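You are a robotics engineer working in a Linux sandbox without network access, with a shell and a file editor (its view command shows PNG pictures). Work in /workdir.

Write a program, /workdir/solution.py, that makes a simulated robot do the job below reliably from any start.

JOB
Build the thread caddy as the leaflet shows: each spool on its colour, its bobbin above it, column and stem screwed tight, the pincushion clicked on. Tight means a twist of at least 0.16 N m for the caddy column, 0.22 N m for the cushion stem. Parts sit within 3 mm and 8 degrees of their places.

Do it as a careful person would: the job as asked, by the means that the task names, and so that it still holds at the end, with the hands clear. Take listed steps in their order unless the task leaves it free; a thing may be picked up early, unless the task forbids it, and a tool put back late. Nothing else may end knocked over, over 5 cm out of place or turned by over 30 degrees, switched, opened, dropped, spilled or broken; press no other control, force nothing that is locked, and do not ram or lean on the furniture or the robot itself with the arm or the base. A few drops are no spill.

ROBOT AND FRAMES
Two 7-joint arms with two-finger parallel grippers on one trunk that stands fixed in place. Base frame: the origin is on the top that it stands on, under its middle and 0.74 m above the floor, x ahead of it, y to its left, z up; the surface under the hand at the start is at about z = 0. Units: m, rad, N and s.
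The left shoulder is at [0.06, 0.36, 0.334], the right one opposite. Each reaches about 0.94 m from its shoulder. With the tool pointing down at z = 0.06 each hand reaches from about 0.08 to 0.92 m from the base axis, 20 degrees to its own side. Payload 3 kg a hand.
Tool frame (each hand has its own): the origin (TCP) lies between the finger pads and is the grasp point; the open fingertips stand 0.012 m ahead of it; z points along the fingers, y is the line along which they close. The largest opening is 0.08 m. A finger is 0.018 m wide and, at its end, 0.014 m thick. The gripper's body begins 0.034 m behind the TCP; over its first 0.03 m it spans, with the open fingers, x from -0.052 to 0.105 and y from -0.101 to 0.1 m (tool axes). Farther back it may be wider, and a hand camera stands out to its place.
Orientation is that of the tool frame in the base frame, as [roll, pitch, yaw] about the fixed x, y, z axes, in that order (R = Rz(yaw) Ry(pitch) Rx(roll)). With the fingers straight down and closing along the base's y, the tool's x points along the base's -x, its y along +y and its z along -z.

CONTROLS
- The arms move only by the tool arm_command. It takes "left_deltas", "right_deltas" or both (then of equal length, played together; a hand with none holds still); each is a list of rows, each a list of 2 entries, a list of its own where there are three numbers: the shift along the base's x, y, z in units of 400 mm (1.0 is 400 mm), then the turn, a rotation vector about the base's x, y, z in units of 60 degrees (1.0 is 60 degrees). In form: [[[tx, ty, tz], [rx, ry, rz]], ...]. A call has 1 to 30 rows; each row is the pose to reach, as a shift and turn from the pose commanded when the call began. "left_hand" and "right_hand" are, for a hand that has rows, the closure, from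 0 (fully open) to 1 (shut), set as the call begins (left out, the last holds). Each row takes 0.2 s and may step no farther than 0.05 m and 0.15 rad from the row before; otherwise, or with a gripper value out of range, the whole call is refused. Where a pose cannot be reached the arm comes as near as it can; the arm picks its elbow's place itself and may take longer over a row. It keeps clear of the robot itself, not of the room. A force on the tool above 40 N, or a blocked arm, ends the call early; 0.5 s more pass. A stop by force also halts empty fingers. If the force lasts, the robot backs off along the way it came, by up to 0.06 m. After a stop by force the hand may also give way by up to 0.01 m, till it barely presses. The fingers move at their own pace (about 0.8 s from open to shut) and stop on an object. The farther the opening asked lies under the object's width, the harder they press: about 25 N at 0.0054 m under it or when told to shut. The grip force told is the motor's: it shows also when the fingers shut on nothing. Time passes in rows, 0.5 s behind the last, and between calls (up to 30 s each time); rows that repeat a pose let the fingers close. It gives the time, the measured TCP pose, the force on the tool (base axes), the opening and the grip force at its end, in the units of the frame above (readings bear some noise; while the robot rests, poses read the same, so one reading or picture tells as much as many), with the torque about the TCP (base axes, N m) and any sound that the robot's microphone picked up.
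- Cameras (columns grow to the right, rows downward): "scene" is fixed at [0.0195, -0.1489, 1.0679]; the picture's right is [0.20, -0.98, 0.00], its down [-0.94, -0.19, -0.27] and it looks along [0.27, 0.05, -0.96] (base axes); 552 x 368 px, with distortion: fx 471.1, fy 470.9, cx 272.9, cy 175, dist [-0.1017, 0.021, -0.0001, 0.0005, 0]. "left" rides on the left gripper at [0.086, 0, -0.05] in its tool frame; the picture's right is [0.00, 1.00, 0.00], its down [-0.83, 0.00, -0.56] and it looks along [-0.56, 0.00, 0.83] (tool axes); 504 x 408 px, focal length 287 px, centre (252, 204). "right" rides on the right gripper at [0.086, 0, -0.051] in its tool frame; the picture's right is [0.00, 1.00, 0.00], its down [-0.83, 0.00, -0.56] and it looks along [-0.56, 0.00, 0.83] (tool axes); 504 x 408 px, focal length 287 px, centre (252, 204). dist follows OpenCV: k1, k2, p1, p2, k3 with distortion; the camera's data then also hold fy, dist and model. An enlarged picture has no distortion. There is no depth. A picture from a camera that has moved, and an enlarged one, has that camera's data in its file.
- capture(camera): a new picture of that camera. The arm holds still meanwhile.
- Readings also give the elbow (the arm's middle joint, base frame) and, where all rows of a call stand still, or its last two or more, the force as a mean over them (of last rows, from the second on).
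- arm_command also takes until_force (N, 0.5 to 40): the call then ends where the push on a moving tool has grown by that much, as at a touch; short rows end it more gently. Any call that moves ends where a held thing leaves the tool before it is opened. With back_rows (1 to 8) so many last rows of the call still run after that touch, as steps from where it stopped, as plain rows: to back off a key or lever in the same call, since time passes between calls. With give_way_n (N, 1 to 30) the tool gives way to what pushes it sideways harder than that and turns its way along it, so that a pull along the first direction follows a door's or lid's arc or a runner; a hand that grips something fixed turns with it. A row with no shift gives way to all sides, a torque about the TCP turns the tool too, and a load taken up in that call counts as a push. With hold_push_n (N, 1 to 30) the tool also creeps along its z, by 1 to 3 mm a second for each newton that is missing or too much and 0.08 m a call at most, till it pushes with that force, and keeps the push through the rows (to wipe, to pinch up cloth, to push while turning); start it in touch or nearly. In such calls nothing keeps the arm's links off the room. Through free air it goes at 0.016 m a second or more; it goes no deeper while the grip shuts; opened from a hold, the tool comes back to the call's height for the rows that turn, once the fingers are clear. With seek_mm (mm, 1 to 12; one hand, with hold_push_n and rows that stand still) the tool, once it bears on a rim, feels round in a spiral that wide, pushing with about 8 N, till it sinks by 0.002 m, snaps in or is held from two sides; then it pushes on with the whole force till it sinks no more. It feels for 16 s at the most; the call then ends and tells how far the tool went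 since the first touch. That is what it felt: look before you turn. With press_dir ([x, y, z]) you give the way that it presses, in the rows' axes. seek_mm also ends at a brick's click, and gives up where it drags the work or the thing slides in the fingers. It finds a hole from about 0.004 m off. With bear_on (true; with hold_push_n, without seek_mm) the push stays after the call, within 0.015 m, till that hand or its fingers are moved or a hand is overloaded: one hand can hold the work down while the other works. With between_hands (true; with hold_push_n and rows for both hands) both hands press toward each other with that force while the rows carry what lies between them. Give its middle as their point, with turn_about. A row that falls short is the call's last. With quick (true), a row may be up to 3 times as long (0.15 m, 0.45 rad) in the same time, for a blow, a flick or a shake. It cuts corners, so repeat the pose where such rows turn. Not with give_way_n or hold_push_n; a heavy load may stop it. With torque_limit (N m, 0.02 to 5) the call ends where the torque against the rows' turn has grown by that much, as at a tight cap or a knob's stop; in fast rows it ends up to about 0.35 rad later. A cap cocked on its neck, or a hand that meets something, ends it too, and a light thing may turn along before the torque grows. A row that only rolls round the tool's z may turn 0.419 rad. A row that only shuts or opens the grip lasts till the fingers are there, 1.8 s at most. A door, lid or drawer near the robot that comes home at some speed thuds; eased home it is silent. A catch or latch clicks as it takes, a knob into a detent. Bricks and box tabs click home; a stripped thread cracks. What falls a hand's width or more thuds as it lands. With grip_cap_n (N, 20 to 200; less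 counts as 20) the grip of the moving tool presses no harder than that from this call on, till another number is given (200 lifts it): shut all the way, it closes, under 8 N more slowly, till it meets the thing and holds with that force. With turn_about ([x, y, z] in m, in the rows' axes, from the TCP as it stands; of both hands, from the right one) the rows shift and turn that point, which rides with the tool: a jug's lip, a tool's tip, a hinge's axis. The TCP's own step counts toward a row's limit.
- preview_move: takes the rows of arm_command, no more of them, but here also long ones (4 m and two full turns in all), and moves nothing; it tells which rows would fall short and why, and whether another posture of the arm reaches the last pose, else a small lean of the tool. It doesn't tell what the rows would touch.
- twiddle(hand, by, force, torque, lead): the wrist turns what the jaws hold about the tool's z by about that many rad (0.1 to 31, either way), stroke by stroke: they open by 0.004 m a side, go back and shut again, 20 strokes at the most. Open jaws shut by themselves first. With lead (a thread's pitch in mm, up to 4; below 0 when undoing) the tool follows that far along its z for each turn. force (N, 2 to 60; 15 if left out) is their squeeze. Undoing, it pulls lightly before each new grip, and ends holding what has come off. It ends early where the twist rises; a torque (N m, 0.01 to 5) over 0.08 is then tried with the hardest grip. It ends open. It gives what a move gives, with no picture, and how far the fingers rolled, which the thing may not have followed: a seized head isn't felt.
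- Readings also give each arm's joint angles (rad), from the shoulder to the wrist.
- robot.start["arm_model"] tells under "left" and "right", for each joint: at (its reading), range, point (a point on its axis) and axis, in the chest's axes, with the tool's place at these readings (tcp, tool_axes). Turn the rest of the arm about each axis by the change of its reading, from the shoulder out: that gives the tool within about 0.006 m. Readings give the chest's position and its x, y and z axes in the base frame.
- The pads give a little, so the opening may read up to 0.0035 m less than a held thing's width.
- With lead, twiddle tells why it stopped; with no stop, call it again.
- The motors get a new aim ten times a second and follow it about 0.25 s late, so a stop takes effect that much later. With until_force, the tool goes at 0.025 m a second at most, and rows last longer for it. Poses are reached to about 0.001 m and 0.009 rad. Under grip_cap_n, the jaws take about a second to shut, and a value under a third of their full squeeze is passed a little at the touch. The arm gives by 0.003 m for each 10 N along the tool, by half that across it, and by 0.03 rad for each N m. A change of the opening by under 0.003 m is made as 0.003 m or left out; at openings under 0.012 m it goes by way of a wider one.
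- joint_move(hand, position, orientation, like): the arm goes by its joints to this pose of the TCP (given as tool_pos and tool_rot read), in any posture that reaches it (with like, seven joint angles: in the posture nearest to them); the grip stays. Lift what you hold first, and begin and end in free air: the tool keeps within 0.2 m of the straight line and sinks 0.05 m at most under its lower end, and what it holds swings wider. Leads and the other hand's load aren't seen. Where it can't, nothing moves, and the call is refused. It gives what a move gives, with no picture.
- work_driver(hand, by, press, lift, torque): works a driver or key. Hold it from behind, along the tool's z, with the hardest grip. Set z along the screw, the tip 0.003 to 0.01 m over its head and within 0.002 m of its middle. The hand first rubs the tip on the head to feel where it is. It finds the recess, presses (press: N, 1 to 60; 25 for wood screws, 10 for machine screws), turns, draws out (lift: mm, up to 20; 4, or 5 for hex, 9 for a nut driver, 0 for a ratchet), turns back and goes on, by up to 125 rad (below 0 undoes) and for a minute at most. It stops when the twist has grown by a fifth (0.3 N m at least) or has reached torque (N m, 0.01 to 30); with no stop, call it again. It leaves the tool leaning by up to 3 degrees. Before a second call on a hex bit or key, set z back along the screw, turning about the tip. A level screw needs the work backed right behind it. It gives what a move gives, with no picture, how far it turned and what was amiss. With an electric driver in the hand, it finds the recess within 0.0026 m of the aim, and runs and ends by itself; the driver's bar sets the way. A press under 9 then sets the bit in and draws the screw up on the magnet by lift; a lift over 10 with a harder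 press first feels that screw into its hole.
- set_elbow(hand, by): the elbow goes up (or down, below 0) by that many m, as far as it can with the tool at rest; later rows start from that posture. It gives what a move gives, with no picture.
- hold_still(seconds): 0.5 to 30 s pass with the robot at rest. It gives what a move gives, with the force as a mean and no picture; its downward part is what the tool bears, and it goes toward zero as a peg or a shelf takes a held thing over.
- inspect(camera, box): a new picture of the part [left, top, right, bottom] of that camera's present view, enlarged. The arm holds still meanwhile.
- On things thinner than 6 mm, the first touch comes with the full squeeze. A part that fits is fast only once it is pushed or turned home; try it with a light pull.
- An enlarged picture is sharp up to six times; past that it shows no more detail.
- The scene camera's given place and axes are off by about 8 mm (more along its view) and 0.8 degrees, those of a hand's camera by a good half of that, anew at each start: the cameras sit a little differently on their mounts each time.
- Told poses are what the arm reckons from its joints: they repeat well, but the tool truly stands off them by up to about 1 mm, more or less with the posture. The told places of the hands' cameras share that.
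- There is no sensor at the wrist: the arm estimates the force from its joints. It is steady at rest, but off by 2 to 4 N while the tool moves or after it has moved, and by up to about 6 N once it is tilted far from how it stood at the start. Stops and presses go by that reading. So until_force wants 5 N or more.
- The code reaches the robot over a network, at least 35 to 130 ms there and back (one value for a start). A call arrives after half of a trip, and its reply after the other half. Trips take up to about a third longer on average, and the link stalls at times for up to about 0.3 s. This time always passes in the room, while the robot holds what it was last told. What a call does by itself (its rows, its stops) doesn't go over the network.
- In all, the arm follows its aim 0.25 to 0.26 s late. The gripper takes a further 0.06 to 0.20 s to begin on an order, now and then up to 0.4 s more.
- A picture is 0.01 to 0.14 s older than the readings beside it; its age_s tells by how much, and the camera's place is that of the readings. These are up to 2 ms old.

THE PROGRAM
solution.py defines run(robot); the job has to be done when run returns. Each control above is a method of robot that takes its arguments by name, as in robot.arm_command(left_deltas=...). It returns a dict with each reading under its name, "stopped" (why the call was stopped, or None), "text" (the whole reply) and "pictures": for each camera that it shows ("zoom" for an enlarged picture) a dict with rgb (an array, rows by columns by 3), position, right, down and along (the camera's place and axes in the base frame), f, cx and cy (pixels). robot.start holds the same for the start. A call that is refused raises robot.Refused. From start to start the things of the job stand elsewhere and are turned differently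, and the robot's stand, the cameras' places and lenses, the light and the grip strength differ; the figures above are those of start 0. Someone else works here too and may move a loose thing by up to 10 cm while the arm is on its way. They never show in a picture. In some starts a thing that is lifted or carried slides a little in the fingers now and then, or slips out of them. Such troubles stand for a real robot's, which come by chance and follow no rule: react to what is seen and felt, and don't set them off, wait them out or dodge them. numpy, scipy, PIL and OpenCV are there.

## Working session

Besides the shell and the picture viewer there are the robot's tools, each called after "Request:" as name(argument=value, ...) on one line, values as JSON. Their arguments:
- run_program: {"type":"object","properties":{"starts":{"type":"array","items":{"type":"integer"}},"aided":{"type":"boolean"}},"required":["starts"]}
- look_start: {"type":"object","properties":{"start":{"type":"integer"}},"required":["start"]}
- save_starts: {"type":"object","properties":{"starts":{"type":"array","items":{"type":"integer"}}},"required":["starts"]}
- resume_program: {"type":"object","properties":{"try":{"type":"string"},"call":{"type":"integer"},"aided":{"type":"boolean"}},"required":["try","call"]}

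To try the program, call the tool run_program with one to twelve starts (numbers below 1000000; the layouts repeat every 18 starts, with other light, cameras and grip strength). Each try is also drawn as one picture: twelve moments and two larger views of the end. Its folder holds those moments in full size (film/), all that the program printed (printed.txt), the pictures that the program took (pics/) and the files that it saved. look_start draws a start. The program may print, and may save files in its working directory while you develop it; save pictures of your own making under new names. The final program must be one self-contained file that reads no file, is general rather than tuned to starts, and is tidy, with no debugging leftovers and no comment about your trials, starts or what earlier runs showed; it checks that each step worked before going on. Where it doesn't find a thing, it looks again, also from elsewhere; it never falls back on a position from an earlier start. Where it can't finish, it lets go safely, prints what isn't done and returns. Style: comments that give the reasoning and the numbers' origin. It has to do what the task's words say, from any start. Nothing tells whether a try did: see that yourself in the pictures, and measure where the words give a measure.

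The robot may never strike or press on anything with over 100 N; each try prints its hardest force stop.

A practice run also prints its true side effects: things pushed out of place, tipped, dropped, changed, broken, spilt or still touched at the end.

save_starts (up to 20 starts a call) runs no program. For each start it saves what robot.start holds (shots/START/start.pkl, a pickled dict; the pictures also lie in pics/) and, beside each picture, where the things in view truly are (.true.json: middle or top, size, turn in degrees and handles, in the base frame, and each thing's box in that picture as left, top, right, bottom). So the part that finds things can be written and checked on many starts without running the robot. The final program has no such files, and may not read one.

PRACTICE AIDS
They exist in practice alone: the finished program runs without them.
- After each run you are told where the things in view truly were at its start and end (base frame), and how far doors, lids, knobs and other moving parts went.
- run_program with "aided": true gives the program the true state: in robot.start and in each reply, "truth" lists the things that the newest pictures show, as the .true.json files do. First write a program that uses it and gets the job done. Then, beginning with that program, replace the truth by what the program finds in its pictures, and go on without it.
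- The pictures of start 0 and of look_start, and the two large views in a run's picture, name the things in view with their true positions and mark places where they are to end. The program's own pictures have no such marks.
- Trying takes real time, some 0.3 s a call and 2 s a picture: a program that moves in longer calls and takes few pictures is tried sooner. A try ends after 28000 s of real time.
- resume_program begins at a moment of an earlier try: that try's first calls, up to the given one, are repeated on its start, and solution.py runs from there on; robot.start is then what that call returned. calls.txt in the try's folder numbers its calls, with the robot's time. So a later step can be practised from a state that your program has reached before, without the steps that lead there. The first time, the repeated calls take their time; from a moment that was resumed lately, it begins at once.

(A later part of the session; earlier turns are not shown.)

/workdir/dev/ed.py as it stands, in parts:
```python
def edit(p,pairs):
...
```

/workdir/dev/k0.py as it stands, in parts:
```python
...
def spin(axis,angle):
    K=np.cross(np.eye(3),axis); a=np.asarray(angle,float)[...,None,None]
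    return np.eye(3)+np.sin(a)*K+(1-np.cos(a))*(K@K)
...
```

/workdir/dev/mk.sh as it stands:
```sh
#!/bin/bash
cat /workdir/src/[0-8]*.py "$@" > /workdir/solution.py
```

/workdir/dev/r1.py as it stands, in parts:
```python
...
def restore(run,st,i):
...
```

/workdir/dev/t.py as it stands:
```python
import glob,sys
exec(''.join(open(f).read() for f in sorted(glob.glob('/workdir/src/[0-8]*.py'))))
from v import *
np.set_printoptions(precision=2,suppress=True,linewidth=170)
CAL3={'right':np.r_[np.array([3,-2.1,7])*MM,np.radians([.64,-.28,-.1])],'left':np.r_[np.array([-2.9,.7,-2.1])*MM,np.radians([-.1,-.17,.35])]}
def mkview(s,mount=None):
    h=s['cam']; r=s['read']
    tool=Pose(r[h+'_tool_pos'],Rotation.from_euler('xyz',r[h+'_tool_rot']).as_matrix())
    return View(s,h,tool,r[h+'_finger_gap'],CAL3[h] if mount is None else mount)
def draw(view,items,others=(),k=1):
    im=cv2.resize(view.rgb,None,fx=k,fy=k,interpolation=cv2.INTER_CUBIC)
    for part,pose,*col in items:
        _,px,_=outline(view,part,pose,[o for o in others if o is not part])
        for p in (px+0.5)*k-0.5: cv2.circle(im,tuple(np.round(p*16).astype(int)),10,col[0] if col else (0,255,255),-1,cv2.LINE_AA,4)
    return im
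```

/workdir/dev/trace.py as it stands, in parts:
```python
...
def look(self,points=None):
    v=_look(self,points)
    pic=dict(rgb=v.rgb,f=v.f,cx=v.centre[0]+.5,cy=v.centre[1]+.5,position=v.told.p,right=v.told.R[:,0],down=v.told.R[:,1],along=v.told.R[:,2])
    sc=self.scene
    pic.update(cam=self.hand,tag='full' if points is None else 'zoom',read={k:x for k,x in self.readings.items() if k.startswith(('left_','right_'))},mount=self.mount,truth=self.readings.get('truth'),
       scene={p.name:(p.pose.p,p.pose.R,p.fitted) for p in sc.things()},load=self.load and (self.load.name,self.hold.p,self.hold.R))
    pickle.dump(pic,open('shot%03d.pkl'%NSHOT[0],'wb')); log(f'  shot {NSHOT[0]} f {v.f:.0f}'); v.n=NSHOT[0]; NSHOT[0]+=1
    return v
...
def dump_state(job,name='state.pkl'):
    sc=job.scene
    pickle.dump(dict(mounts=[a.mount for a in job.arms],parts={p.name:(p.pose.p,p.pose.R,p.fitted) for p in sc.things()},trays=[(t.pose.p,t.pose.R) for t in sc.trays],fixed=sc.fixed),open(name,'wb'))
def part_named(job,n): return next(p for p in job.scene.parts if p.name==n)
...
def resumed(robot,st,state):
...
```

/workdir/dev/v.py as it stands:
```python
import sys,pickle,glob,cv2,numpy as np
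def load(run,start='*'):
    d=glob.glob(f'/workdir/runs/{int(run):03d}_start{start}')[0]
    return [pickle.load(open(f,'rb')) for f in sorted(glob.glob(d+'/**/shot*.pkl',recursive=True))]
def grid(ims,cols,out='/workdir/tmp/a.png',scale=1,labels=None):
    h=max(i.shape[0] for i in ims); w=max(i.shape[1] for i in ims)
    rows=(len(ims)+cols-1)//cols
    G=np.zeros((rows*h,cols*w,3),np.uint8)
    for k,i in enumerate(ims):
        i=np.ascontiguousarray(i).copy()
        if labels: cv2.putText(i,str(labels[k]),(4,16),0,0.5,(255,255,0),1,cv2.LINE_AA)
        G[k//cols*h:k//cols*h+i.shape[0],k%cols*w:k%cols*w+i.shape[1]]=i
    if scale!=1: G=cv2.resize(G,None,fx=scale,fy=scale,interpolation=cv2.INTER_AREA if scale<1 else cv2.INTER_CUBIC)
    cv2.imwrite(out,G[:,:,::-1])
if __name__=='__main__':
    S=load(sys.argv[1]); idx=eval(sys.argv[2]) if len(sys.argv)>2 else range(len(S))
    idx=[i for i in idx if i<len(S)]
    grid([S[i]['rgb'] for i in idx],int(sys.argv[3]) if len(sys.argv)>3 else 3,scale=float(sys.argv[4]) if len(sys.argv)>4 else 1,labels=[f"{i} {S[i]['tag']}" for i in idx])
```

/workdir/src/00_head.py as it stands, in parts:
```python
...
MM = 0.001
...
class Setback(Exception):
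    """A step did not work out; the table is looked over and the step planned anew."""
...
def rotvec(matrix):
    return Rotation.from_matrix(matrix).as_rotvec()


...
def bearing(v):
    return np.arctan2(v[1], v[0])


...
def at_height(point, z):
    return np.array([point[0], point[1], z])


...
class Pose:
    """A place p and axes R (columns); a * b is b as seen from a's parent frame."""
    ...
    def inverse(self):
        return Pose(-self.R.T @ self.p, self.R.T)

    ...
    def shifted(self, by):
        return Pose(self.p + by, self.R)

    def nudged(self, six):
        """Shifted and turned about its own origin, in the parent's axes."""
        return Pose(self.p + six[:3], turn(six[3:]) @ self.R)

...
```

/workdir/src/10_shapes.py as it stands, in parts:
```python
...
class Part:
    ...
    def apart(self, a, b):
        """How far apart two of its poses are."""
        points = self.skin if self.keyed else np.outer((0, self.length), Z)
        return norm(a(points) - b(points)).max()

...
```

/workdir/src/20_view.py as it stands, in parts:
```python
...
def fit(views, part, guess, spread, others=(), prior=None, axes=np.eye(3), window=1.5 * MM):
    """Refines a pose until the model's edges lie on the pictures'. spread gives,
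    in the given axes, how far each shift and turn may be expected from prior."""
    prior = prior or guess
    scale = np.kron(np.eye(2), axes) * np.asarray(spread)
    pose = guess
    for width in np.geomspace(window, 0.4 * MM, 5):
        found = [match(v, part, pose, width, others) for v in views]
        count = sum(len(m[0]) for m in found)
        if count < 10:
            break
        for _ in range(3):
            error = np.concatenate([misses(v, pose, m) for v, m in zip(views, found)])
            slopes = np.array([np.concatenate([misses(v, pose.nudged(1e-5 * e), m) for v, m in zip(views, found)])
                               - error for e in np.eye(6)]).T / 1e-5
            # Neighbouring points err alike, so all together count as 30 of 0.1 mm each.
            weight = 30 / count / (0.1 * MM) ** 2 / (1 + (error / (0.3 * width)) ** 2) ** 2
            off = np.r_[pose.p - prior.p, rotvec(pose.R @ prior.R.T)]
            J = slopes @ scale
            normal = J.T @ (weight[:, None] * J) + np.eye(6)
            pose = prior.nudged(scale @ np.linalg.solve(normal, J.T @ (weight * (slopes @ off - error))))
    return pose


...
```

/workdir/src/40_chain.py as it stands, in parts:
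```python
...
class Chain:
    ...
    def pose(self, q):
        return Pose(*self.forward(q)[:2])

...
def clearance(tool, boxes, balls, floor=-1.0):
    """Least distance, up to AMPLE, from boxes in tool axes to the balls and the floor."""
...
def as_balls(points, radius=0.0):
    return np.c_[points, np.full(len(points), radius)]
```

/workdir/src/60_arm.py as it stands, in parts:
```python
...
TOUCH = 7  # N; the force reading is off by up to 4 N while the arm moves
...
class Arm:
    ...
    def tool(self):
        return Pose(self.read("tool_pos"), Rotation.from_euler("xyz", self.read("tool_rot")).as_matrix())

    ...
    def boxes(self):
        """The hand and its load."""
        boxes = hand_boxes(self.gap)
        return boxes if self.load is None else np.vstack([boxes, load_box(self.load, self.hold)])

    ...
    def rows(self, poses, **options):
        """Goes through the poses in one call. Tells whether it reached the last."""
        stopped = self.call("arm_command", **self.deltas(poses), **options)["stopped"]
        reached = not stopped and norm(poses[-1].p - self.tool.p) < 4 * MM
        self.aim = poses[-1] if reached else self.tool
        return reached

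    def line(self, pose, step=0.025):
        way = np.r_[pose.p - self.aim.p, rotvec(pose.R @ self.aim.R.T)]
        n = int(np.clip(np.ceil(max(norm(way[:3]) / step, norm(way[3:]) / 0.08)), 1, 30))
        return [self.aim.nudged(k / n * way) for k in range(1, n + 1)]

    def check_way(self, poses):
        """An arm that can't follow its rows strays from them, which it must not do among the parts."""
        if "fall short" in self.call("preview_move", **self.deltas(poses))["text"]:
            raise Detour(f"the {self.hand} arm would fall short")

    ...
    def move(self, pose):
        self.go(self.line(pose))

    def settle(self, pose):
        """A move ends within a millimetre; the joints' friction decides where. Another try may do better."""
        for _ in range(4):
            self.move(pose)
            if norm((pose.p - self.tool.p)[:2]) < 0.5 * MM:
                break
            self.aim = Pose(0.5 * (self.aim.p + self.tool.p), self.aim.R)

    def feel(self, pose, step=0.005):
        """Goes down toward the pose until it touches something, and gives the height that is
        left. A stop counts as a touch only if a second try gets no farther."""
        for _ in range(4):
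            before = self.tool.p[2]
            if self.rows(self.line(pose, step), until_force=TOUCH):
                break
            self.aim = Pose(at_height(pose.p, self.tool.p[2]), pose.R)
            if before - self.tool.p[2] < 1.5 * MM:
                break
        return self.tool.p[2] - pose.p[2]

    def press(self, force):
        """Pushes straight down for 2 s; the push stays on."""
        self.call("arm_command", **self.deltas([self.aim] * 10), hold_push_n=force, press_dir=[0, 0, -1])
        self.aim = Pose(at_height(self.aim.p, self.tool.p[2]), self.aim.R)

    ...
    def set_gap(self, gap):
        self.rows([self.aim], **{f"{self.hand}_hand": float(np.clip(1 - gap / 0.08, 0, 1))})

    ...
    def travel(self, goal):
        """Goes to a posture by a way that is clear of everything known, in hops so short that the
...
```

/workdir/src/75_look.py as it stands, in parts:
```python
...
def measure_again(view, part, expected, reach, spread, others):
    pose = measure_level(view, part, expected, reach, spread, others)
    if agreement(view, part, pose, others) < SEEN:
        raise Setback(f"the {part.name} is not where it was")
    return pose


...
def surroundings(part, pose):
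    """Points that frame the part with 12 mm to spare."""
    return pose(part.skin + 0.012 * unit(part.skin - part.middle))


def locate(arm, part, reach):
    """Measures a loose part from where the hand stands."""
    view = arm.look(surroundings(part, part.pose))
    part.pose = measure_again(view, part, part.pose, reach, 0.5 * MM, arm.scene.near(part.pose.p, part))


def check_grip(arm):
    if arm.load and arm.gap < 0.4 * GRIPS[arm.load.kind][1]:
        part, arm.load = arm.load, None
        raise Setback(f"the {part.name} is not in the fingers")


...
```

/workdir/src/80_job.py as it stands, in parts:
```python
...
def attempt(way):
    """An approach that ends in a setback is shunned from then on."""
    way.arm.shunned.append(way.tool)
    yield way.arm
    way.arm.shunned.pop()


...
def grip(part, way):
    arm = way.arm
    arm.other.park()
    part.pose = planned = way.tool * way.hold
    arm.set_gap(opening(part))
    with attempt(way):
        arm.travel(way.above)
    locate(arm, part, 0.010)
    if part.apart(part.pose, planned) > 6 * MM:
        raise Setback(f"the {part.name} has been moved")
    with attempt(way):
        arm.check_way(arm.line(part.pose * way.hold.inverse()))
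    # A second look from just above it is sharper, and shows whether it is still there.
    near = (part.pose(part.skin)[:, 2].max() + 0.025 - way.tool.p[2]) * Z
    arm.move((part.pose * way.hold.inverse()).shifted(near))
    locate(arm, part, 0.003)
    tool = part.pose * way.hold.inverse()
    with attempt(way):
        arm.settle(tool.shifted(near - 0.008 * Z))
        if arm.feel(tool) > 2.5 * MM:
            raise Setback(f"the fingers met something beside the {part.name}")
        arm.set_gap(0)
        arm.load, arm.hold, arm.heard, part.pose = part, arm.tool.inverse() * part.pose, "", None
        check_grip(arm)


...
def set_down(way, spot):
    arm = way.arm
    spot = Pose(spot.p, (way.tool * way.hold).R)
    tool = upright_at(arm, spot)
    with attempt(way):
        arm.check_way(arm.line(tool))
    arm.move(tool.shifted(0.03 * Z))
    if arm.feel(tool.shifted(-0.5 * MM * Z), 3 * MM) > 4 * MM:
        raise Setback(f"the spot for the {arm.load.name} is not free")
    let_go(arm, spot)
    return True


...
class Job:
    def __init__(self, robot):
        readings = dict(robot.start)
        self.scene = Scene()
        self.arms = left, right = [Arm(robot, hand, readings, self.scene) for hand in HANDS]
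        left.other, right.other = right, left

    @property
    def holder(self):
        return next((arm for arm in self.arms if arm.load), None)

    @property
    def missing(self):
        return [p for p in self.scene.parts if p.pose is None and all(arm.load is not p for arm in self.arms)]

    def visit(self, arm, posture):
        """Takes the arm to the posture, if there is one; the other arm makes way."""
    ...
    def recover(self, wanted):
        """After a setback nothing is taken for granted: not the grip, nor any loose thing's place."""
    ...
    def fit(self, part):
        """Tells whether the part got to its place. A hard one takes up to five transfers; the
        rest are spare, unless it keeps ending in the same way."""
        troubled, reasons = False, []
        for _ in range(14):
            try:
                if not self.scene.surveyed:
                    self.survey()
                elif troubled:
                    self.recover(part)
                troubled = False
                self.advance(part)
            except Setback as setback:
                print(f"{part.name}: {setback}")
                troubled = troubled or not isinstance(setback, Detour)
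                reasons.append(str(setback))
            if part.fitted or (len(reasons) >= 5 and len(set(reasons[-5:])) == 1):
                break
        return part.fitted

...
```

```bash
cd /workdir; head -70 runs/021_start22/log.txt | cut -c1-260; cat runs/021_start22/printed.txt; cat dev/show.py dev/r1.py; python3 - <<'E'
import pickle
for n in (0,1,2,3,5,9,13,14):
    s=pickle.load(open(f'/workdir/runs/021_start22/shot{n:03d}.pkl','rb'))
    t=s['truth']
    print(n, type(t), [ (x.get('name'), x.get('middle') or x.get('top')) for x in (t if isinstance(t,list) else sum(t.values(),[])) if 'tier' in str(x.get('name')) or 'orange' in str(x.get('name'))] if t else None)
E
```

```text
====  orange bobbin
  c1 t87 l arm_c {'left_hand': 0.61875} -> [266.9 226.8 194.3] gap 30.2 F[-1.2  0.7  0.9] g0  
  c2 t88 l joint  -> [281.4  23.7 172.1] gap 30.2 F[-1.3  0.6  0.2] g0  
  shot 0 f 1411
  LOCATE 0.94 orange bobbin [281.4 23.5 3.8 | ax 0.0 0.0 | yaw 2.4]
  c5 t90 l arm_c  -> [281.9  24.2  57.7] gap 30.2 F[-1.   0.4  1.8] g0  stopped in row 6 (left hand): the force on the tool passed its limit at 51 N (the readings are from after the stop); the commanded pose is now the mea
====  stem
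  c6 t92 l arm_c  -> [281.9  24.2 157.8] gap 30.2 F[-1.3  0.3 -1.1] g0  
  c7 t95 l joint  -> [587.7 362.7 483.5] gap 30.2 F[-0.5 -0.2 -0.1] g0 dq 0.31 
  c8 t96 l joint  -> [487.2 625.3 630.3] gap 30.2 F[-0.5  0.2  0.1] g0  
  c9 t98 l joint  -> [246.2 789.8 712.1] gap 30.2 F[ 0.5 -1.5  0.6] g0  
  c10 t99 r arm_c {'right_hand': 0.275} -> [ 246.1 -791.   712.7] gap 58.0 F[ 0.8  1.4 -1.6] g0  
  c11 t102 r joint  -> [ 635.2 -373.5  545.1] gap 58.0 F[-0.6 -0.6 -0.5] g0  
  c12 t104 r joint  -> [405.7  88.3 221.9] gap 58.0 F[-0.8 -1.7 -0.2] g0  
  shot 1 f 1045
  LOCATE 0.85 stem [406.1 87.6 3.7 | ax 0.0 0.0 | yaw 0.7]
  c15 t106 r arm_c  -> [405.9  87.3 115. ] gap 58.0 F[-0.5 -0.7 -1.8] g0  
  shot 2 f 597
  LOCATE 0.74 stem [406.1 87.4 4.1 | ax 0.0 0.0 | yaw 0.7]
  c17 t107 r arm_c  -> [405.8  87.2 107.1] gap 58.0 F[ 0.4 -0.8  0.4] g0  
  c18 t108 r arm_c {'until_force': 7} -> [405.9  87.8  81.7] gap 58.0 F[-0.2 -1.2  0.7] g0  
  FEEL left -0.4
  c19 t110 r arm_c {'right_hand': 1.0} -> [406.1  87.5  81.9] gap 46.8 F[ 0.2 -1.   0.5] g38  
  c20 t111 r arm_c  -> [405.4  87.5 117.3] gap 46.8 F[-0.3 -0.2 -1.7] g38  
  c21 t112 r arm_c  -> [405.8  87.2 117. ] gap 46.4 F[ 0.5 -0.3 -1.7] g38  
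  c22 t113 r arm_c {'right_hand': 0.25} -> [405.8  87.2 117.2] gap 59.8 F[ 0.4 -0.3 -1.5] g0  
  c23 t114 r arm_c  -> [405.9  87.7 158. ] gap 59.8 F[-0.2  0.  -1.5] g0  
====  red spool
  c24 t116 r arm_c {'right_hand': 0.5125} -> [405.9  87.7 157.5] gap 38.5 F[-0.4  0.2 -1.5] g0  
  c25 t120 r joint  -> [344.5  88.6 175.4] gap 38.5 F[ 0.6  0.1 -0.7] g0  
  c26 t123 r joint  -> [281.2  74.6 189.7] gap 38.5 F[ 0.8 -0.6 -0.8] g0  
  shot 3 f 1166
  LOCATE 0.77 red spool [281.9 74.4 3.9 | ax 0.0 0.0 | yaw 0.2]
  c29 t125 r arm_c  -> [281.8  74.1  78.2] gap 38.5 F[-0.1 -0.3  0.7] g0  
  shot 4 f 590
  LOCATE 0.84 red spool [282.0 74.3 4.3 | ax 0.0 0.0 | yaw 0.2]
  c31 t126 r arm_c  -> [281.9  74.3  71.6] gap 38.5 F[-0.3  0.   0.5] g0  
  c32 t128 r arm_c {'until_force': 7} -> [281.6  74.1  48.8] gap 38.5 F[-0.2  0.8  1.2] g0  
  FEEL left -0.5
  c33 t129 r arm_c {'right_hand': 1.0} -> [281.6  74.2  49. ] gap 27.7 F[-0.1  0.9  1.4] g38  
  c34 t130 r arm_c  -> [281.8  73.6  84.4] gap 27.7 F[ 0.7  0.5 -2.6] g38  
  c35 t131 r arm_c  -> [282.   74.6  84.7] gap 27.7 F[-0.9  0.5 -0.7] g38  
  c36 t132 r arm_c {'right_hand': 0.25} -> [281.8  74.7  84.6] gap 59.8 F[-1.   0.4 -0.2] g0  
  c37 t134 r arm_c  -> [281.5  73.8 154.4] gap 59.8 F[ 0.2  1.  -0.6] g0  
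====  teal spool
  c38 t135 r arm_c {'right_hand': 0.5125} -> [281.6  74.  154.2] gap 38.5 F[ 0.   0.9 -0.3] g0  
  c39 t137 r joint  -> [341.2  83.2 189.2] gap 38.5 F[-0.8 -1.  -2.1] g0  
  shot 5 f 1159
  LOCATE 0.77 teal spool [341.2 82.8 3.8 | ax 0.0 0.0 | yaw 1.3]
  c42 t139 r arm_c  -> [341.3  82.7  78.9] gap 38.5 F[ 0.2 -0.6  1. ] g0  
  shot 6 f 597
  LOCATE 0.80 teal spool [341.3 82.6 4.1 | ax 0.0 0.0 | yaw 1.3]
  c44 t140 r arm_c  -> [341.5  83.2  70.9] gap 38.5 F[0.5 0.5 1.1] g0  
  c45 t141 r arm_c  -> [341.3  82.8  70.6] gap 38.5 F[0.3 0.3 0.9] g0  
  c46 t142 r arm_c {'until_force': 7} -> [341.6  83.   66.6] gap 38.5 F[ 0.5 -0.2 -0.1] g0  stopped in row 4 (right hand): the force on the tool changed by as much as was asked; the commanded pose now lies on the row's line, as far along as t
  c47 t143 r arm_c {'until_force': 7} -> [341.   82.3  66.3] gap 38.5 F[-0.4  0.1 -0.1] g0  stopped in row 2 (right hand): the force on the tool changed by as much as was asked; the commanded pose now lies on the row's line, as far along as t
  FEEL left 17.2
====  column
  c48 t144 r arm_c  -> [340.8  81.9 156.2] gap 38.5 F[-0.5 -0.1 -1.1] g0  
  c49 t148 r joint  -> [ 645.3 -347.2  504. ] gap 38.5 F[ 0.3 -0.7 -0.6] g0 dq 0.21 
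  c50 t151 r joint  -> [ 247.5 -790.9  712.7] gap 38.5 F[-0.4  0.4 -1.1] g0  
  c51 t153 l arm_c {'left_hand': 0.48750000000000004} -> [246.9 790.3 713. ] gap 41.0 F[ 0.  -0.5 -0.3] g0  
  c52 t154 l joint  -> [355.8 779.4 579.6] gap 41.0 F[-0.1  0.4 -0.7] g0  
  c53 t156 l joint  -> [414.  696.3 419. ] gap 41.0 F[0.4 0.7 1. ] g0  
  c54 t158 l joint  -> [368.6 595.9 234.6] gap 41.0 F[ 0.6 -0.1 -0.2] g0  
  shot 7 f 998
  LOCATE 0.78 column [368.4 596.4 4.0 | ax 0.0 0.0 | yaw -1.4]
  c57 t159 l arm_c  -> [368.9 596.6 151.1] gap 41.0 F[1.4 0.4 1.4] g0  
  shot 8 f 547
  LOCATE 0.74 column [368.5 596.4 4.1 | ax 0.0 0.0 | yaw -1.4]
orange bobbin the left arm was stopped: stopped in row 6 (left hand): the force on the tool passed its limit at 51 N (the readings are from after the stop); the commanded pose is now the measured one
teal spool the fingers met something beside the teal spool
calls 65
Traceback (most recent call last):
  File "solution.py", line 2039, in run
    job.recover(part_named(job,'column')); dump_state(job)
    ~~~~~~~~~~~^^^^^^^^^^^^^^^^^^^^^^^^^^
  File "solution.py", line 1976, in g
    try: r=f(*a,**k)
           ~^^^^^^^^
  File "solution.py", line 1861, in recover
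    self.scene.check(views)
    ~~~~~~~~~~~~~~~~^^^^^^^
  File "solution.py", line 897, in check
    if not (part.fitted or part.on_pin):
                           ^^^^^^^^^^^
  File "solution.py", line 292, in on_pin
    return self.pose is not None and self.apart(self.pose, self.home) < 7 * MM
                                                           ^^^^^^^^^
  File "solution.py", line 288, in home
    return self.anchor.pose * Pose(self.seat)
           ~~~~~~~~~~~~~~~~~^~~~~~~~~~~~~~~~~
TypeError: unsupported operand type(s) for *: 'NoneType' and 'Pose'
from t import *
# python3 show.py RUN START idx,idx,.. [cols] [scale] : pictures with the program's beliefs drawn in
def parts_of(s):
    out=[]
    for n,(p,R,f) in s['scene'].items():
        w=n.split(); out.append(Part(w[-1],w[0] if len(w)>1 else None).at(Pose(p,R)))
    return out
def view_of(s): return mkview(s,s['mount'])
def load1(run,st,i): return pickle.load(open(glob.glob(f'/workdir/runs/{int(run):03d}_start{st}')[0]+'/shot%03d.pkl'%i,'rb'))
if __name__=='__main__':
    ims=[]; idx=eval(sys.argv[3]); 
    for i in idx:
        s=load1(sys.argv[1],sys.argv[2],i); v=view_of(s); ps=parts_of(s)
        items=[(p,p.pose) for p in ps]
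        if s['load']:
            w=s['load'][0].split(); L=Part(w[-1]).at(v.tool*Pose(*s['load'][1:])); items.append((L,L.pose,(255,0,255))); ps.append(L)
        ims.append(v.rgb if len(sys.argv)>6 else draw(v,items,ps))
    grid(ims,int(sys.argv[4]) if len(sys.argv)>4 else 3,scale=float(sys.argv[5]) if len(sys.argv)>5 else 1,labels=list(idx))
from s12 import *
from show import load1
def restore(run,st,i):
    s=load1(run,st,i); sc,arms=world(st)
    N={p.name:p for p in (sc.base,*sc.parts)}
    for p in N.values():
        p.pose=None
        if p.name in s['scene']:
            x,R,f=s['scene'][p.name]; p.pose=Pose(x,Rotation.from_matrix(R).as_matrix()); p.fitted=f
    arms[0].readings.update(s['read']); a=arms[HANDS.index(s['cam'])]
    for b in arms: b.aim=b.tool
    if s['load']: a.load=N[s['load'][0]]; a.hold=Pose(*s['load'][1:])
    return sc,arms,a
if __name__=='__main__':
  for i,spot in ((184,Pose((.4146,.1809,0))),(55,None),(85,None)):
    sc,arms,a=restore(15,22,i)
    sp,way=destination(a,spot,a.load); print(i,desc(way),'q',a.q,'goal',way.above)
    space=Space(a,a.other.q); print(' rooms',space.room(a.q,a.boxes(),sc.safe_level)*1000,space.room(way.above,a.boxes(),sc.safe_level)*1000)
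    t=time.time()
    try: r=a.free_route(way.above); print(' route',len(r),np.array(r))
    except Setback as e: print(e)
    print(time.time()-t)
0 <class 'list'> [('caddy tier', None)]
1 <class 'list'> [('caddy tier', None)]
2 <class 'list'> [('caddy tier', None)]
3 <class 'list'> [('caddy tier', None)]
5 <class 'list'> [('caddy tier', None)]
9 <class 'list'> [('caddy tier', None)]
13 <class 'list'> [('caddy tier', None)]
14 <class 'list'> [('caddy tier', None)]
```

```bash
cd /workdir; python3 - <<'E'
import pickle
for n in (0,1,2,3,5,9,13,14):
    s=pickle.load(open(f'/workdir/runs/021_start22/shot{n:03d}.pkl','rb'))
    t=s['truth']
    print(n, [x for x in t if 'tier' in str(x.get('name'))], s['scene']['tier'][0])
print([x['name'] for x in t])
E
ls runs/017_start22 | head -5; grep -n "tier" runs/017_start22/log.txt | head; cat runs/017_start22/printed.txt | head -20; sed -n 45,60p runs/021_start22/calls.txt | cut -c1-200
```

```text
0 [{'name': 'caddy tier', 'centre': [0.385, -0.035, 0.043], 'size': [0.128, 0.128, 0.078], 'yaw': -84.0, 'tilt': 0, 'foot_top_z': [0.004, 0.082]}] [ 0.38428871 -0.03535117  0.004     ]
1 [{'name': 'caddy tier', 'centre': [0.33, -0.043, 0.043], 'size': [0.128, 0.128, 0.078], 'yaw': -81.0, 'tilt': 0, 'foot_top_z': [0.004, 0.082]}] [ 0.38428871 -0.03535117  0.004     ]
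2 [{'name': 'caddy tier', 'centre': [0.33, -0.043, 0.043], 'size': [0.128, 0.128, 0.078], 'yaw': -81.0, 'tilt': 0, 'foot_top_z': [0.004, 0.082]}] [ 0.38428871 -0.03535117  0.004     ]
3 [{'name': 'caddy tier', 'centre': [0.33, -0.043, 0.043], 'size': [0.128, 0.128, 0.078], 'yaw': -81.0, 'tilt': 0, 'foot_top_z': [0.004, 0.082]}] [ 0.38428871 -0.03535117  0.004     ]
5 [{'name': 'caddy tier', 'centre': [0.33, -0.043, 0.043], 'size': [0.128, 0.128, 0.078], 'yaw': -81.0, 'tilt': 0, 'foot_top_z': [0.004, 0.082]}] [ 0.38428871 -0.03535117  0.004     ]
9 [{'name': 'caddy tier', 'centre': [0.33, -0.043, 0.043], 'size': [0.128, 0.128, 0.078], 'yaw': -81.0, 'tilt': 0, 'foot_top_z': [0.004, 0.082]}] [ 0.38428871 -0.03535117  0.004     ]
13 [{'name': 'caddy tier', 'centre': [0.33, -0.043, 0.043], 'size': [0.128, 0.128, 0.078], 'yaw': -81.0, 'tilt': 0, 'foot_top_z': [0.004, 0.082]}] [ 0.38428871 -0.03535117  0.004     ]
14 [{'name': 'caddy tier', 'centre': [0.33, -0.043, 0.043], 'size': [0.128, 0.128, 0.078], 'yaw': -81.0, 'tilt': 0, 'foot_top_z': [0.004, 0.082]}] [ 0.38428871 -0.03535117  0.004     ]
['caddy tier', 'silk spool', 'silk bobbin', 'silk spool', 'silk bobbin', 'silk spool', 'silk spool', 'silk bobbin', 'silk spool', 'silk bobbin', 'silk spool', 'silk bobbin', 'silk spool', 'silk bobbin', 'silk spool', 'silk bobbin']
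calls.txt
film
film.png
log.txt
pics
67:     tier [384.3 -35.4 4.0 | ax 0.0 0.0 | yaw 6.3]
327:     tier [384.4 -35.2 4.0 | ax 0.0 0.0 | yaw 6.3]
761:====  tier
762:  PLAN tier ('tier', 'r 0.20 hd  -30 p 0.00 d0', 'r 0.20 hd  -30 p 0.00 d0', 'None') 1.8s
769:  LOCATE 0.95 tier [384.6 -35.2 3.9 | ax 0.0 0.0 | yaw 6.3]
772:  LOCATE 0.94 tier [384.4 -35.2 4.0 | ax 0.0 0.0 | yaw 6.3]
1005:     tier [252.1 251.4 110.0 | ax 0.0 0.0 | yaw -6.5]
1248:     tier [252.2 251.4 110.0 | ax 0.0 0.0 | yaw -6.4]
1353:     tier [252.3 251.2 110.0 | ax 0.0 0.0 | yaw -5.5]
1458:     tier [252.0 251.2 110.0 | ax 0.0 0.0 | yaw -4.9]
orange spool: the orange spool is not where it was
blue spool: the left arm was stopped: stopped in row 4 (left hand): the held thing left the tool; the commanded pose is now the measured one
blue bobbin: the blue bobbin does not sit on its place
blue bobbin: the blue bobbin is not to be found
blue bobbin: the blue bobbin is not to be found
blue bobbin: the blue bobbin is not to be found
blue bobbin: the blue bobbin is not to be found
blue bobbin: the blue bobbin is not to be found
Not done: blue bobbin, cushion
45 76.1 s inspect
46 77.5 s joint_move
47 77.5 s inspect
48 80.6 s joint_move
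49 83.6 s joint_move
50 83.6 s inspect
51 84.8 s joint_move
52 84.9 s inspect
53 86.7 s arm_command
54 88.4 s joint_move
55 88.5 s inspect
56 88.6 s preview_move
57 90.5 s arm_command
58 92.0 s arm_command
59 94.7 s joint_move
60 96.3 s joint_move
```

```bash
cd /workdir; dev/mk.sh; cat > dev/c1.py <<'E'
from r1 import *
sc,arms,a=restore(21,22,0)
print('tool',a.tool.p,np.degrees(bearing(-a.tool.R[:,0])),np.pi-a.tool.lean)
old=sc.tier.pose; new=Pose((.33,-.043,.004),spin(Z,np.radians(3))@old.R)
for z in (.12,.1,.09,.08,.07,.06,.055,.05,.045,.04):
    t=Pose(at_height(a.tool.p,z),a.tool.R)
    print(z,[round(1000*clearance(t,a.boxes(),as_balls(p(sc.tier.skin))),1) for p in (old,new)])
E
cd dev; OMP_NUM_THREADS=1 timeout 300 python3 c1.py; cat t.py | head -30; cat ed.py; ls ../runs/021_start22/film
```

```text
tool [0.28 0.02 0.17] -89.75914726689534 0.5010117850330897
0.12 [np.float64(40.0), np.float64(40.0)]
0.1 [np.float64(40.0), np.float64(30.8)]
0.09 [np.float64(37.5), np.float64(23.5)]
0.08 [np.float64(30.2), np.float64(14.1)]
0.07 [np.float64(23.9), np.float64(6.2)]
0.06 [np.float64(19.2), np.float64(1.2)]
0.055 [np.float64(17.9), np.float64(0.0)]
0.05 [np.float64(17.5), np.float64(0.0)]
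0.045 [np.float64(17.4), np.float64(0.0)]
0.04 [np.float64(15.0), np.float64(0.0)]
import glob,sys
exec(''.join(open(f).read() for f in sorted(glob.glob('/workdir/src/[0-8]*.py'))))
from v import *
np.set_printoptions(precision=2,suppress=True,linewidth=170)
CAL3={'right':np.r_[np.array([3,-2.1,7])*MM,np.radians([.64,-.28,-.1])],'left':np.r_[np.array([-2.9,.7,-2.1])*MM,np.radians([-.1,-.17,.35])]}
def mkview(s,mount=None):
    h=s['cam']; r=s['read']
    tool=Pose(r[h+'_tool_pos'],Rotation.from_euler('xyz',r[h+'_tool_rot']).as_matrix())
    return View(s,h,tool,r[h+'_finger_gap'],CAL3[h] if mount is None else mount)
def draw(view,items,others=(),k=1):
    im=cv2.resize(view.rgb,None,fx=k,fy=k,interpolation=cv2.INTER_CUBIC)
    for part,pose,*col in items:
        _,px,_=outline(view,part,pose,[o for o in others if o is not part])
        for p in (px+0.5)*k-0.5: cv2.circle(im,tuple(np.round(p*16).astype(int)),10,col[0] if col else (0,255,255),-1,cv2.LINE_AA,4)
    return im
def edit(p,pairs):
    p='/workdir/src/'+p; s=open(p).read()
    for a,b in pairs:
        if isinstance(a,tuple):
            i=s.index(a[0]); j=s.index(a[1],i) if a[1] else len(s); s=s[:i]+b+s[j:]
        else:
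            assert s.count(a)==1,(p,a,s.count(a)); s=s.replace(a,b)
    open(p,'w').write(s)
00_0s.png
01_18s.png
02_29s.png
03_51s.png
04_64s.png
05_84s.png
06_95s.png
07_114s.png
08_131s.png
09_156s.png
10_175s.png
11_205s.png
```

```bash
cd /workdir; cat > dev/p1.py <<'E'
from ed import edit
edit('00_head.py',[('''    @property
    def axis(self):''','''    def way_to(self, other):
        """The shift and turn that nudge it into the other pose."""
        return np.r_[other.p - self.p, rotvec(other.R @ self.R.T)]

    @property
    def axis(self):''')])
edit('20_view.py',[('''            off = np.r_[pose.p - prior.p, rotvec(pose.R @ prior.R.T)]
            J = slopes @ scale
''','''            off, J = prior.way_to(pose), slopes @ scale
''')])
edit('60_arm.py',[('''        way = np.r_[pose.p - self.aim.p, rotvec(pose.R @ self.aim.R.T)]
''','''        way = self.aim.way_to(pose)
'''),
(('''        for _ in range(4):
            before = self.tool.p[2]''','''    def press('''),'''        for _ in range(4):
            start, before = self.aim, self.tool.p[2]
            if self.rows(self.line(pose, step), until_force=TOUCH):
                break
            # After a stop the commanded pose lies on the line, as far along as the tool got.
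            way = start.way_to(pose)
            self.aim = start.nudged(way * np.clip((self.tool.p[2] - start.p[2]) / min(way[2], -1e-6), 0, 1))
            if before - self.tool.p[2] < 1.5 * MM:
                break
        return self.tool.p[2] - pose.p[2]

    def descend(self, pose):
        """Comes down among the parts by feel, for someone may just have moved one under the hand."""
        if self.feel(pose) > 2.5 * MM:
            raise Setback(f"the {self.hand} hand met something on its way down")

''')])
edit('75_look.py',[(('''def locate(''','''def check_grip'''),'''def locate(arm, part, reach):
    """Measures a loose part from where the hand stands. If it isn't seen, it counts as lost."""
    view, expected = arm.look(surroundings(part, part.pose)), part.pose
    part.pose = None
    part.pose = measure_again(view, part, expected, reach, 0.5 * MM, arm.scene.near(expected.p))


''')])
edit('80_job.py',[(('''    with attempt(way):
        arm.travel(way.above)
    locate(''','''        arm.set_gap(0)
'''),'''    with attempt(way):
        arm.travel(way.above)
        locate(arm, part, 0.010)
        if part.apart(part.pose, planned) > 6 * MM:
            raise Setback(f"the {part.name} has been moved")
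        tool = part.pose * way.hold.inverse()
        arm.check_way(arm.line(tool))
        # A second look from just above it is sharper, and shows whether it is still there.
        near = (part.pose(part.skin)[:, 2].max() + 0.025 - tool.p[2]) * Z
        arm.descend(tool.shifted(near))
        locate(arm, part, 0.003)
        tool = part.pose * way.hold.inverse()
        arm.settle(tool.shifted(near - 0.008 * Z))
        arm.descend(tool)
'''),
('''    arm.move(tool.shifted(0.03 * Z))
''','''    arm.descend(tool.shifted(0.012 * Z))
'''),
('''len(reasons) >= 5 and len(set(reasons[-5:])) == 1''','''len(reasons) >= 4 and len(set(reasons[-4:])) == 1''')])
E
cd dev; python3 p1.py; cat > e13.py <<'E'


def run(robot):
    job=resumed(robot,22,'/workdir/runs/021_start22/dropped.pkl')
    for n in ('column','stem'): part_named(job,n).pose=None
    job.recover(part_named(job,'column')); dump_state(job); print('calls',NCALL[0])
    print(job.fit(part_named(job,'column'))); dump_state(job,'col.pkl'); print('calls',NCALL[0])
E
cd ..; dev/mk.sh dev/trace.py dev/e13.py; python3 -c "import solution"; sed -n 115,120p runs/021_start22/calls.txt
```

```text
115 166.0 s arm_command
116 167.1 s arm_command
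117 167.9 s arm_command
118 169.4 s hold_still
119 171.0 s joint_move
120 172.7 s joint_move
```

Request:
resume_program(try="021_start22", call=117, aided=true)

```text
start 22: the program ran to its end; ended at 574 s after 202 calls; force stops 1, the hardest at 51 N; side effects: none; picture: runs/022_start22/film.png
truly, at the start (base frame, m): caddy tier middle [0.385, -0.035, 0.043], turned -84.0 degrees; silk spool middle [0.282, 0.074, 0.029], turned -84.0 degrees; silk bobbin middle [0.194, 0.485, 0.01], turned -88.0 degrees; silk spool middle [0.37, 0.441, 0.029], turned -88.0 degrees; silk bobbin middle [0.281, 0.024, 0.01], turned 1.0 degrees; silk spool middle [0.291, 0.592, 0.029], turned -88.0 degrees; silk spool middle [0.296, 0.436, 0.029], turned -88.0 degrees; silk bobbin middle [0.24, 0.007, 0.01], turned 5.0 degrees; silk spool middle [0.341, 0.083, 0.029], turned -84.0 degrees; silk bobbin middle [0.191, 0.592, 0.01], turned -88.0 degrees; silk spool middle [0.293, 0.514, 0.029], turned -88.0 degrees; silk spool middle [0.24, 0.562, 0.029], turned -88.0 degrees; silk bobbin middle [0.242, 0.413, 0.01], turned 52.0 degrees; silk spool middle [0.243, 0.467, 0.029], turned -88.0 degrees; silk bobbin middle [0.187, 0.538, 0.01], turned -88.0 degrees; caddy column middle [0.369, 0.596, 0.065], turned -88.0 degrees
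truly, at the end (base frame, m): caddy tier middle [0.33, -0.043, 0.043], turned -81.0 degrees; silk spool middle [0.306, 0.071, 0.029], turned -77.0 degrees; silk bobbin middle [0.194, 0.485, 0.01], turned -88.0 degrees; silk spool middle [0.37, 0.441, 0.029], turned -88.0 degrees; silk bobbin middle [0.281, 0.024, 0.01], turned 1.0 degrees; silk spool middle [0.291, 0.592, 0.029], turned -88.0 degrees; silk spool middle [0.296, 0.436, 0.029], turned -88.0 degrees; silk bobbin middle [0.24, 0.007, 0.01], turned 5.0 degrees; silk spool middle [0.341, 0.083, 0.029], turned -84.0 degrees; silk bobbin middle [0.191, 0.592, 0.01], turned -88.0 degrees; silk spool middle [0.293, 0.514, 0.029], turned -88.0 degrees; silk spool middle [0.24, 0.562, 0.029], turned -88.0 degrees; silk bobbin middle [0.242, 0.413, 0.01], turned 52.0 degrees; silk spool middle [0.243, 0.467, 0.029], turned -88.0 degrees; silk bobbin middle [0.187, 0.538, 0.01], turned -88.0 degrees; caddy column middle [0.442, 0.526, 0.015], turned -172.0 degrees
calls 76
column: no grip reaches the column
column: no grip reaches the column
column: no grip reaches the column
column: no grip reaches the column
False
calls 202
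```

```bash
cd /workdir; grep -v "joint  ->" runs/022_start22/log.txt | cut -c1-200 | head -120
```

```text
  RECOVER
  c1 t169 l hold_ {'seconds': 1.0} -> [368.4 596.3 150.3] gap 59.8 F[ 0.6 -1.1 -1.1] g0  
  shot 0 f 287
  shot 1 f 287
  shot 2 f 287
  shot 3 f 287
  shot 4 f 287
  shot 5 f 287
  shot 6 f 287
  shot 7 f 287
  shot 8 f 1064
  NOT ON PIN 0.09
  shot 9 f 548
  RECOGNISE tier [330.17 -42.34  17.  ] lean 0 -> (array([330.16, -42.69,  17.09]), 'lean 0 brg 0', '0.91') last 0.91 3.4s
  shot 10 f 1280
  RECOGNISE stem [-20.84   3.02  19.86] lean 82 -> None last 0.15 2.1s
  shot 11 f 848
  RECOGNISE column [427.61 564.06  15.5 ] lean 90 -> None last 0.38 1.9s
  shot 12 f 734
  RECOGNISE column [428.34 603.84  15.5 ] lean 90 -> None last 0.31 1.4s
  shot 13 f 1130
  RECOGNISE spool [305.74  71.47  29.  ] lean 0 -> (array([306.12,  71.18,  28.41]), 'lean 0 brg 0', '0.83') last 0.83 1.1s
  shot 14 f 287
  shot 15 f 287
  shot 16 f 287
  shot 17 f 287
  shot 18 f 287
  shot 19 f 287
  shot 20 f 991
  RECOGNISE stem [392.72 121.64  23.86] lean 82 -> (array([392.09, 121.77,  23.47]), 'lean 82 brg 137', '0.63') last 0.63 2.1s
  shot 21 f 682
  RECOGNISE column [443.   527.02  15.5 ] lean 90 -> (array([442.93, 526.95,  15.4 ]), 'lean 90 brg -81', '0.55') last 0.55 1.7s
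     base [252.4 251.8 0.0 | ax 0.0 0.0 | yaw 6.3]
     column [433.1 587.2 15.5 | ax 9.2 -56.6 | yaw -80.8]
     teal spool [341.2 82.8 4.1 | ax 0.0 0.0 | yaw 3.4]
     green spool [295.4 435.9 4.0 | ax 0.0 0.0 | yaw 1.6]
     yellow spool [290.6 592.3 4.0 | ax 0.0 0.0 | yaw -3.3]
     orange spool [370.4 441.1 4.0 | ax 0.0 0.0 | yaw -1.5]
     red spool [306.1 71.2 4.0 | ax 0.0 0.0 | yaw 1.2]
     teal bobbin [190.7 592.4 4.0 | ax 0.0 0.0 | yaw 2.6]
     green bobbin [240.1 7.3 4.0 | ax 0.0 0.0 | yaw 1.9]
     yellow bobbin [40.6 -130.5 0.0 | ax 0.0 0.0 | yaw -2.1]
     orange bobbin [281.5 23.9 3.8 | ax -0.0 0.0 | yaw 3.8]
     red bobbin [194.3 485.5 4.0 | ax 0.0 0.0 | yaw 2.2]
     tier [330.2 -42.7 4.0 | ax 0.0 0.0 | yaw 8.6]
     stem [423.4 92.9 17.9 | ax -41.8 38.4 | yaw 137.4]
     pink spool [242.9 467.2 4.0 | ax 0.0 0.0 | yaw -4.6]
     purple spool [239.6 562.4 4.0 | ax 0.0 0.0 | yaw -0.6]
     blue spool [293.5 513.8 4.0 | ax 0.0 0.0 | yaw -3.1]
     pink bobbin [188.2 538.1 4.0 | ax 0.0 0.0 | yaw 0.7]
     purple bobbin [241.8 413.5 4.0 | ax 0.0 0.0 | yaw 1.2]
     blue bobbin [239.4 -41.1 4.0 | ax 0.0 0.0 | yaw -2.3]
     cushion [370.1 527.5 4.0 | ax 0.0 0.0 | yaw -0.6]
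  MISSING []
====  column
  wall 363 cpu 68
  PLAN column None 0.0s
  SETBACK in advance : no grip reaches the column (last agreement 0.55)
  RECOVER
  c77 t347 l hold_ {'seconds': 1.0} -> [418.9 569.  164.2] gap 59.8 F[0.3 0.1 0.5] g0  
  shot 22 f 287
  shot 23 f 287
  shot 24 f 287
  shot 25 f 287
  shot 26 f 287
  shot 27 f 287
  shot 28 f 287
  shot 29 f 287
     base [252.1 252.0 0.0 | ax 0.0 0.0 | yaw 6.4]
     column [432.5 586.8 15.5 | ax 9.8 -56.5 | yaw -80.2]
     teal spool [341.0 82.8 4.1 | ax 0.0 0.0 | yaw 3.9]
     green spool [295.5 435.8 4.0 | ax 0.0 0.0 | yaw 1.3]
     yellow spool [290.5 592.1 4.0 | ax 0.0 0.0 | yaw -4.1]
     orange spool [370.7 441.2 4.0 | ax 0.0 0.0 | yaw -3.5]
     red spool [305.8 71.4 4.0 | ax 0.0 0.0 | yaw 0.9]
     teal bobbin [191.2 592.3 4.0 | ax 0.0 0.0 | yaw 1.8]
     green bobbin [240.0 7.3 4.0 | ax 0.0 0.0 | yaw 1.4]
     yellow bobbin [37.2 -131.2 0.0 | ax 0.0 0.0 | yaw -2.4]
     orange bobbin [281.4 23.8 3.8 | ax -0.0 0.0 | yaw 4.8]
     red bobbin [194.8 485.4 4.0 | ax 0.0 0.0 | yaw 1.5]
     tier [330.1 -42.5 4.0 | ax 0.0 0.0 | yaw 8.7]
     stem [423.0 92.6 17.9 | ax -41.4 38.7 | yaw 136.9]
     pink spool [243.0 467.0 4.0 | ax 0.0 0.0 | yaw -6.3]
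     purple spool [239.7 562.2 4.0 | ax 0.0 0.0 | yaw 0.2]
     blue spool [293.3 513.5 4.0 | ax 0.0 0.0 | yaw -4.5]
     pink bobbin [187.8 538.2 4.0 | ax 0.0 0.0 | yaw -0.5]
     purple bobbin [242.3 413.3 4.0 | ax 0.0 0.0 | yaw 2.2]
     blue bobbin [239.3 -41.1 4.0 | ax 0.0 0.0 | yaw -1.8]
     cushion [370.0 527.1 4.0 | ax 0.0 0.0 | yaw -0.5]
  MISSING []
  PLAN column None 0.0s
  SETBACK in advance : no grip reaches the column (last agreement 0.95)
  RECOVER
  c102 t387 l hold_ {'seconds': 1.0} -> [246.6 790.5 712.8] gap 59.8 F[-1.  -0.6 -1. ] g0  
  shot 30 f 287
  shot 31 f 287
  shot 32 f 287
  shot 33 f 287
  shot 34 f 287
  shot 35 f 287
  shot 36 f 287
  shot 37 f 287
  shot 38 f 676
  RECOGNISE column [427.7 552.3  15.5] lean 90 -> None last 0.38 1.7s
  shot 39 f 673
  RECOGNISE column [431.26 489.85  15.5 ] lean 90 -> None last 0.30 1.5s
  shot 40 f 287
  shot 41 f 287
  shot 42 f 287
  shot 43 f 287
  shot 44 f 287
  shot 45 f 287
  shot 46 f 686
  RECOGNISE column [442.36 526.58  15.5 ] lean 90 -> (array([442.92, 526.09,  13.63]), 'lean 90 brg -80', '0.54') last 0.54 1.7s
     base [252.3 251.8 0.0 | ax 0.0 0.0 | yaw 6.3]
     column [432.8 586.2 15.5 | ax 9.5 -56.5 | yaw -80.4]
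     teal spool [340.9 82.8 4.1 | ax 0.0 0.0 | yaw 4.2]
     green spool [295.6 435.9 4.0 | ax 0.0 0.0 | yaw 1.3]
     yellow spool [290.5 592.3 4.0 | ax 0.0 0.0 | yaw -4.8]
     orange spool [370.6 441.2 4.0 | ax 0.0 0.0 | yaw -5.5]
```

```bash
cd /workdir; cat dev/s12.py; grep -H "left the tool\|not in the fingers\|not where it was\|been moved" runs/01[3-7]*/printed.txt | cut -c1-150; ls runs
```

```text
from s5 import *
import os
class FakeRobot:
    def __init__(s,st): s.start=pickle.load(open(f'/workdir/shots/{st%18}/start.pkl','rb'))
def world(st):
    rb=FakeRobot(st); rd=dict(rb.start)
    sc=Scene(); arms=[Arm(rb,h,rd,sc) for h in HANDS]; arms[0].other,arms[1].other=arms[1],arms[0]
    for h in HANDS: rd[h+'_joint angles']=PARKED
    st_files=sorted(glob.glob(f'/workdir/runs/*_start{st}/state.pkl'))
    if st_files and not os.path.exists(f'../tmp/scene{st}.pkl'):
        D=pickle.load(open(st_files[-1],'rb')); d=([D['parts'][p.name][:2] if p.name in D['parts'] else None for p in (sc.base,*sc.parts)],D['trays'])
    else:
      try: d=pickle.load(open(f'../tmp/scene{st}.pkl','rb'))
      except FileNotFoundError:
        S,V,B,out=prep(st); sc.base.pose=B.pose; sc.find_trays(V); sc.find_parts(V)
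        d=([(p.pose.p,p.pose.R) if p.pose else None for p in (sc.base,*sc.parts)],[(t.pose.p,t.pose.R) for t in sc.trays],sc.fixed); pickle.dump(d,open(f'../tmp/scene{st}.pkl','wb'))
    for p,x in zip((sc.base,*sc.parts),d[0]): p.pose=x and Pose(*x)
    sc.trays=[Part('tray').at(Pose(*x)) for x in d[1]]
    if len(sc.trays)==2: sc.fixed=np.vstack([POST,as_balls(sc.trays[0].pose(LEAFLET_ROOM),3*MM),as_balls(sc.trays[1].pose(CLOTH_ROOM),3*MM)])
    sc.surveyed=True
    return sc,arms
def desc(w): 
    return f"{w.arm.hand[0]} {w.cost:.2f} hd {np.degrees(bearing(-w.tool.R[:,0])):4.0f} p {np.arcsin(-w.tool.R[2,0]):.2f} d{w.drop*1000:.0f}"
if __name__=='__main__':
  for st in map(int,sys.argv[1:]):
    sc,arms=world(st); print('START',st,sc.base.pose.p,len(sc.trays),len(sc.balls())); t0=time.time()
    for part in sc.parts:
        t=time.time(); line=f'{part.name:14}'; hard=False
        if part.pose is not None:
            line+=f'{part.pose.p[:2]}'
            for k in range(6):
                T=plan(arms,part)
                if T is None: line+=' FAIL'; hard=True; break
                hard|=T.cost>4 or T.spot is not None
                line+=f' | {T.part.name if T.part is not part else ""} {desc(T.take)} > {desc(T.put)}'
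                if T.spot is None: break
                line+=f' to {T.spot.p[:2]}'; T.part.pose=T.spot
        else: line+=' MISSING'; hard=True
        if hard or os.environ.get('ALL'): print(line,f'{time.time()-t:.1f}s',flush=True)
        part.pose=part.home; part.fitted=True
    print('total %.0fs'%(time.time()-t0),flush=True)
runs/015_start22/printed.txt:pink spool: the tier is not where it was
runs/015_start22/printed.txt:pink spool: the tier is not where it was
runs/015_start22/printed.txt:pink spool: the tier is not where it was
runs/015_start22/printed.txt:pink spool: the tier is not where it was
runs/015_start22/printed.txt:pink spool: the tier is not where it was
runs/015_start22/printed.txt:pink spool: the tier is not where it was
runs/015_start22/printed.txt:pink spool: the tier is not where it was
runs/015_start22/printed.txt:pink spool: the tier is not where it was
runs/015_start26/printed.txt:pink bobbin: the tier is not where it was
runs/017_start18/printed.txt:blue spool: the blue spool is not where it was
runs/017_start20/printed.txt:cushion: the right arm was stopped: stopped (right hand): the held thing left the tool; the commanded pose is now the mea
runs/017_start22/printed.txt:orange spool: the orange spool is not where it was
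runs/017_start22/printed.txt:blue spool: the left arm was stopped: stopped in row 4 (left hand): the held thing left the tool; the commanded pose is n
runs/017_start5/printed.txt:cushion: the left arm was stopped: stopped (left hand): the held thing left the tool; the commanded pose is now the measur
002_start3
003_start3
004_start3
005_start3
006_start3
007_start3
008_start3
009_start0
009_start7
010_start1
010_start10
010_start11
010_start14
010_start16
010_start17
010_start2
010_start4
010_start6
010_start8
011_start3
012_start0
012_start1
012_start2
012_start3
013_start3
014_start3
015_start18
015_start20
015_start22
015_start26
016_start18
017_start18
017_start20
017_start22
017_start5
018_start22
019_start22
021_start22
022_start22
```

```bash
cd /workdir/dev; OMP_NUM_THREADS=1 python3 show.py 22 22 0,3,11,12,20,21 3 1
```

```text
(no output)
```

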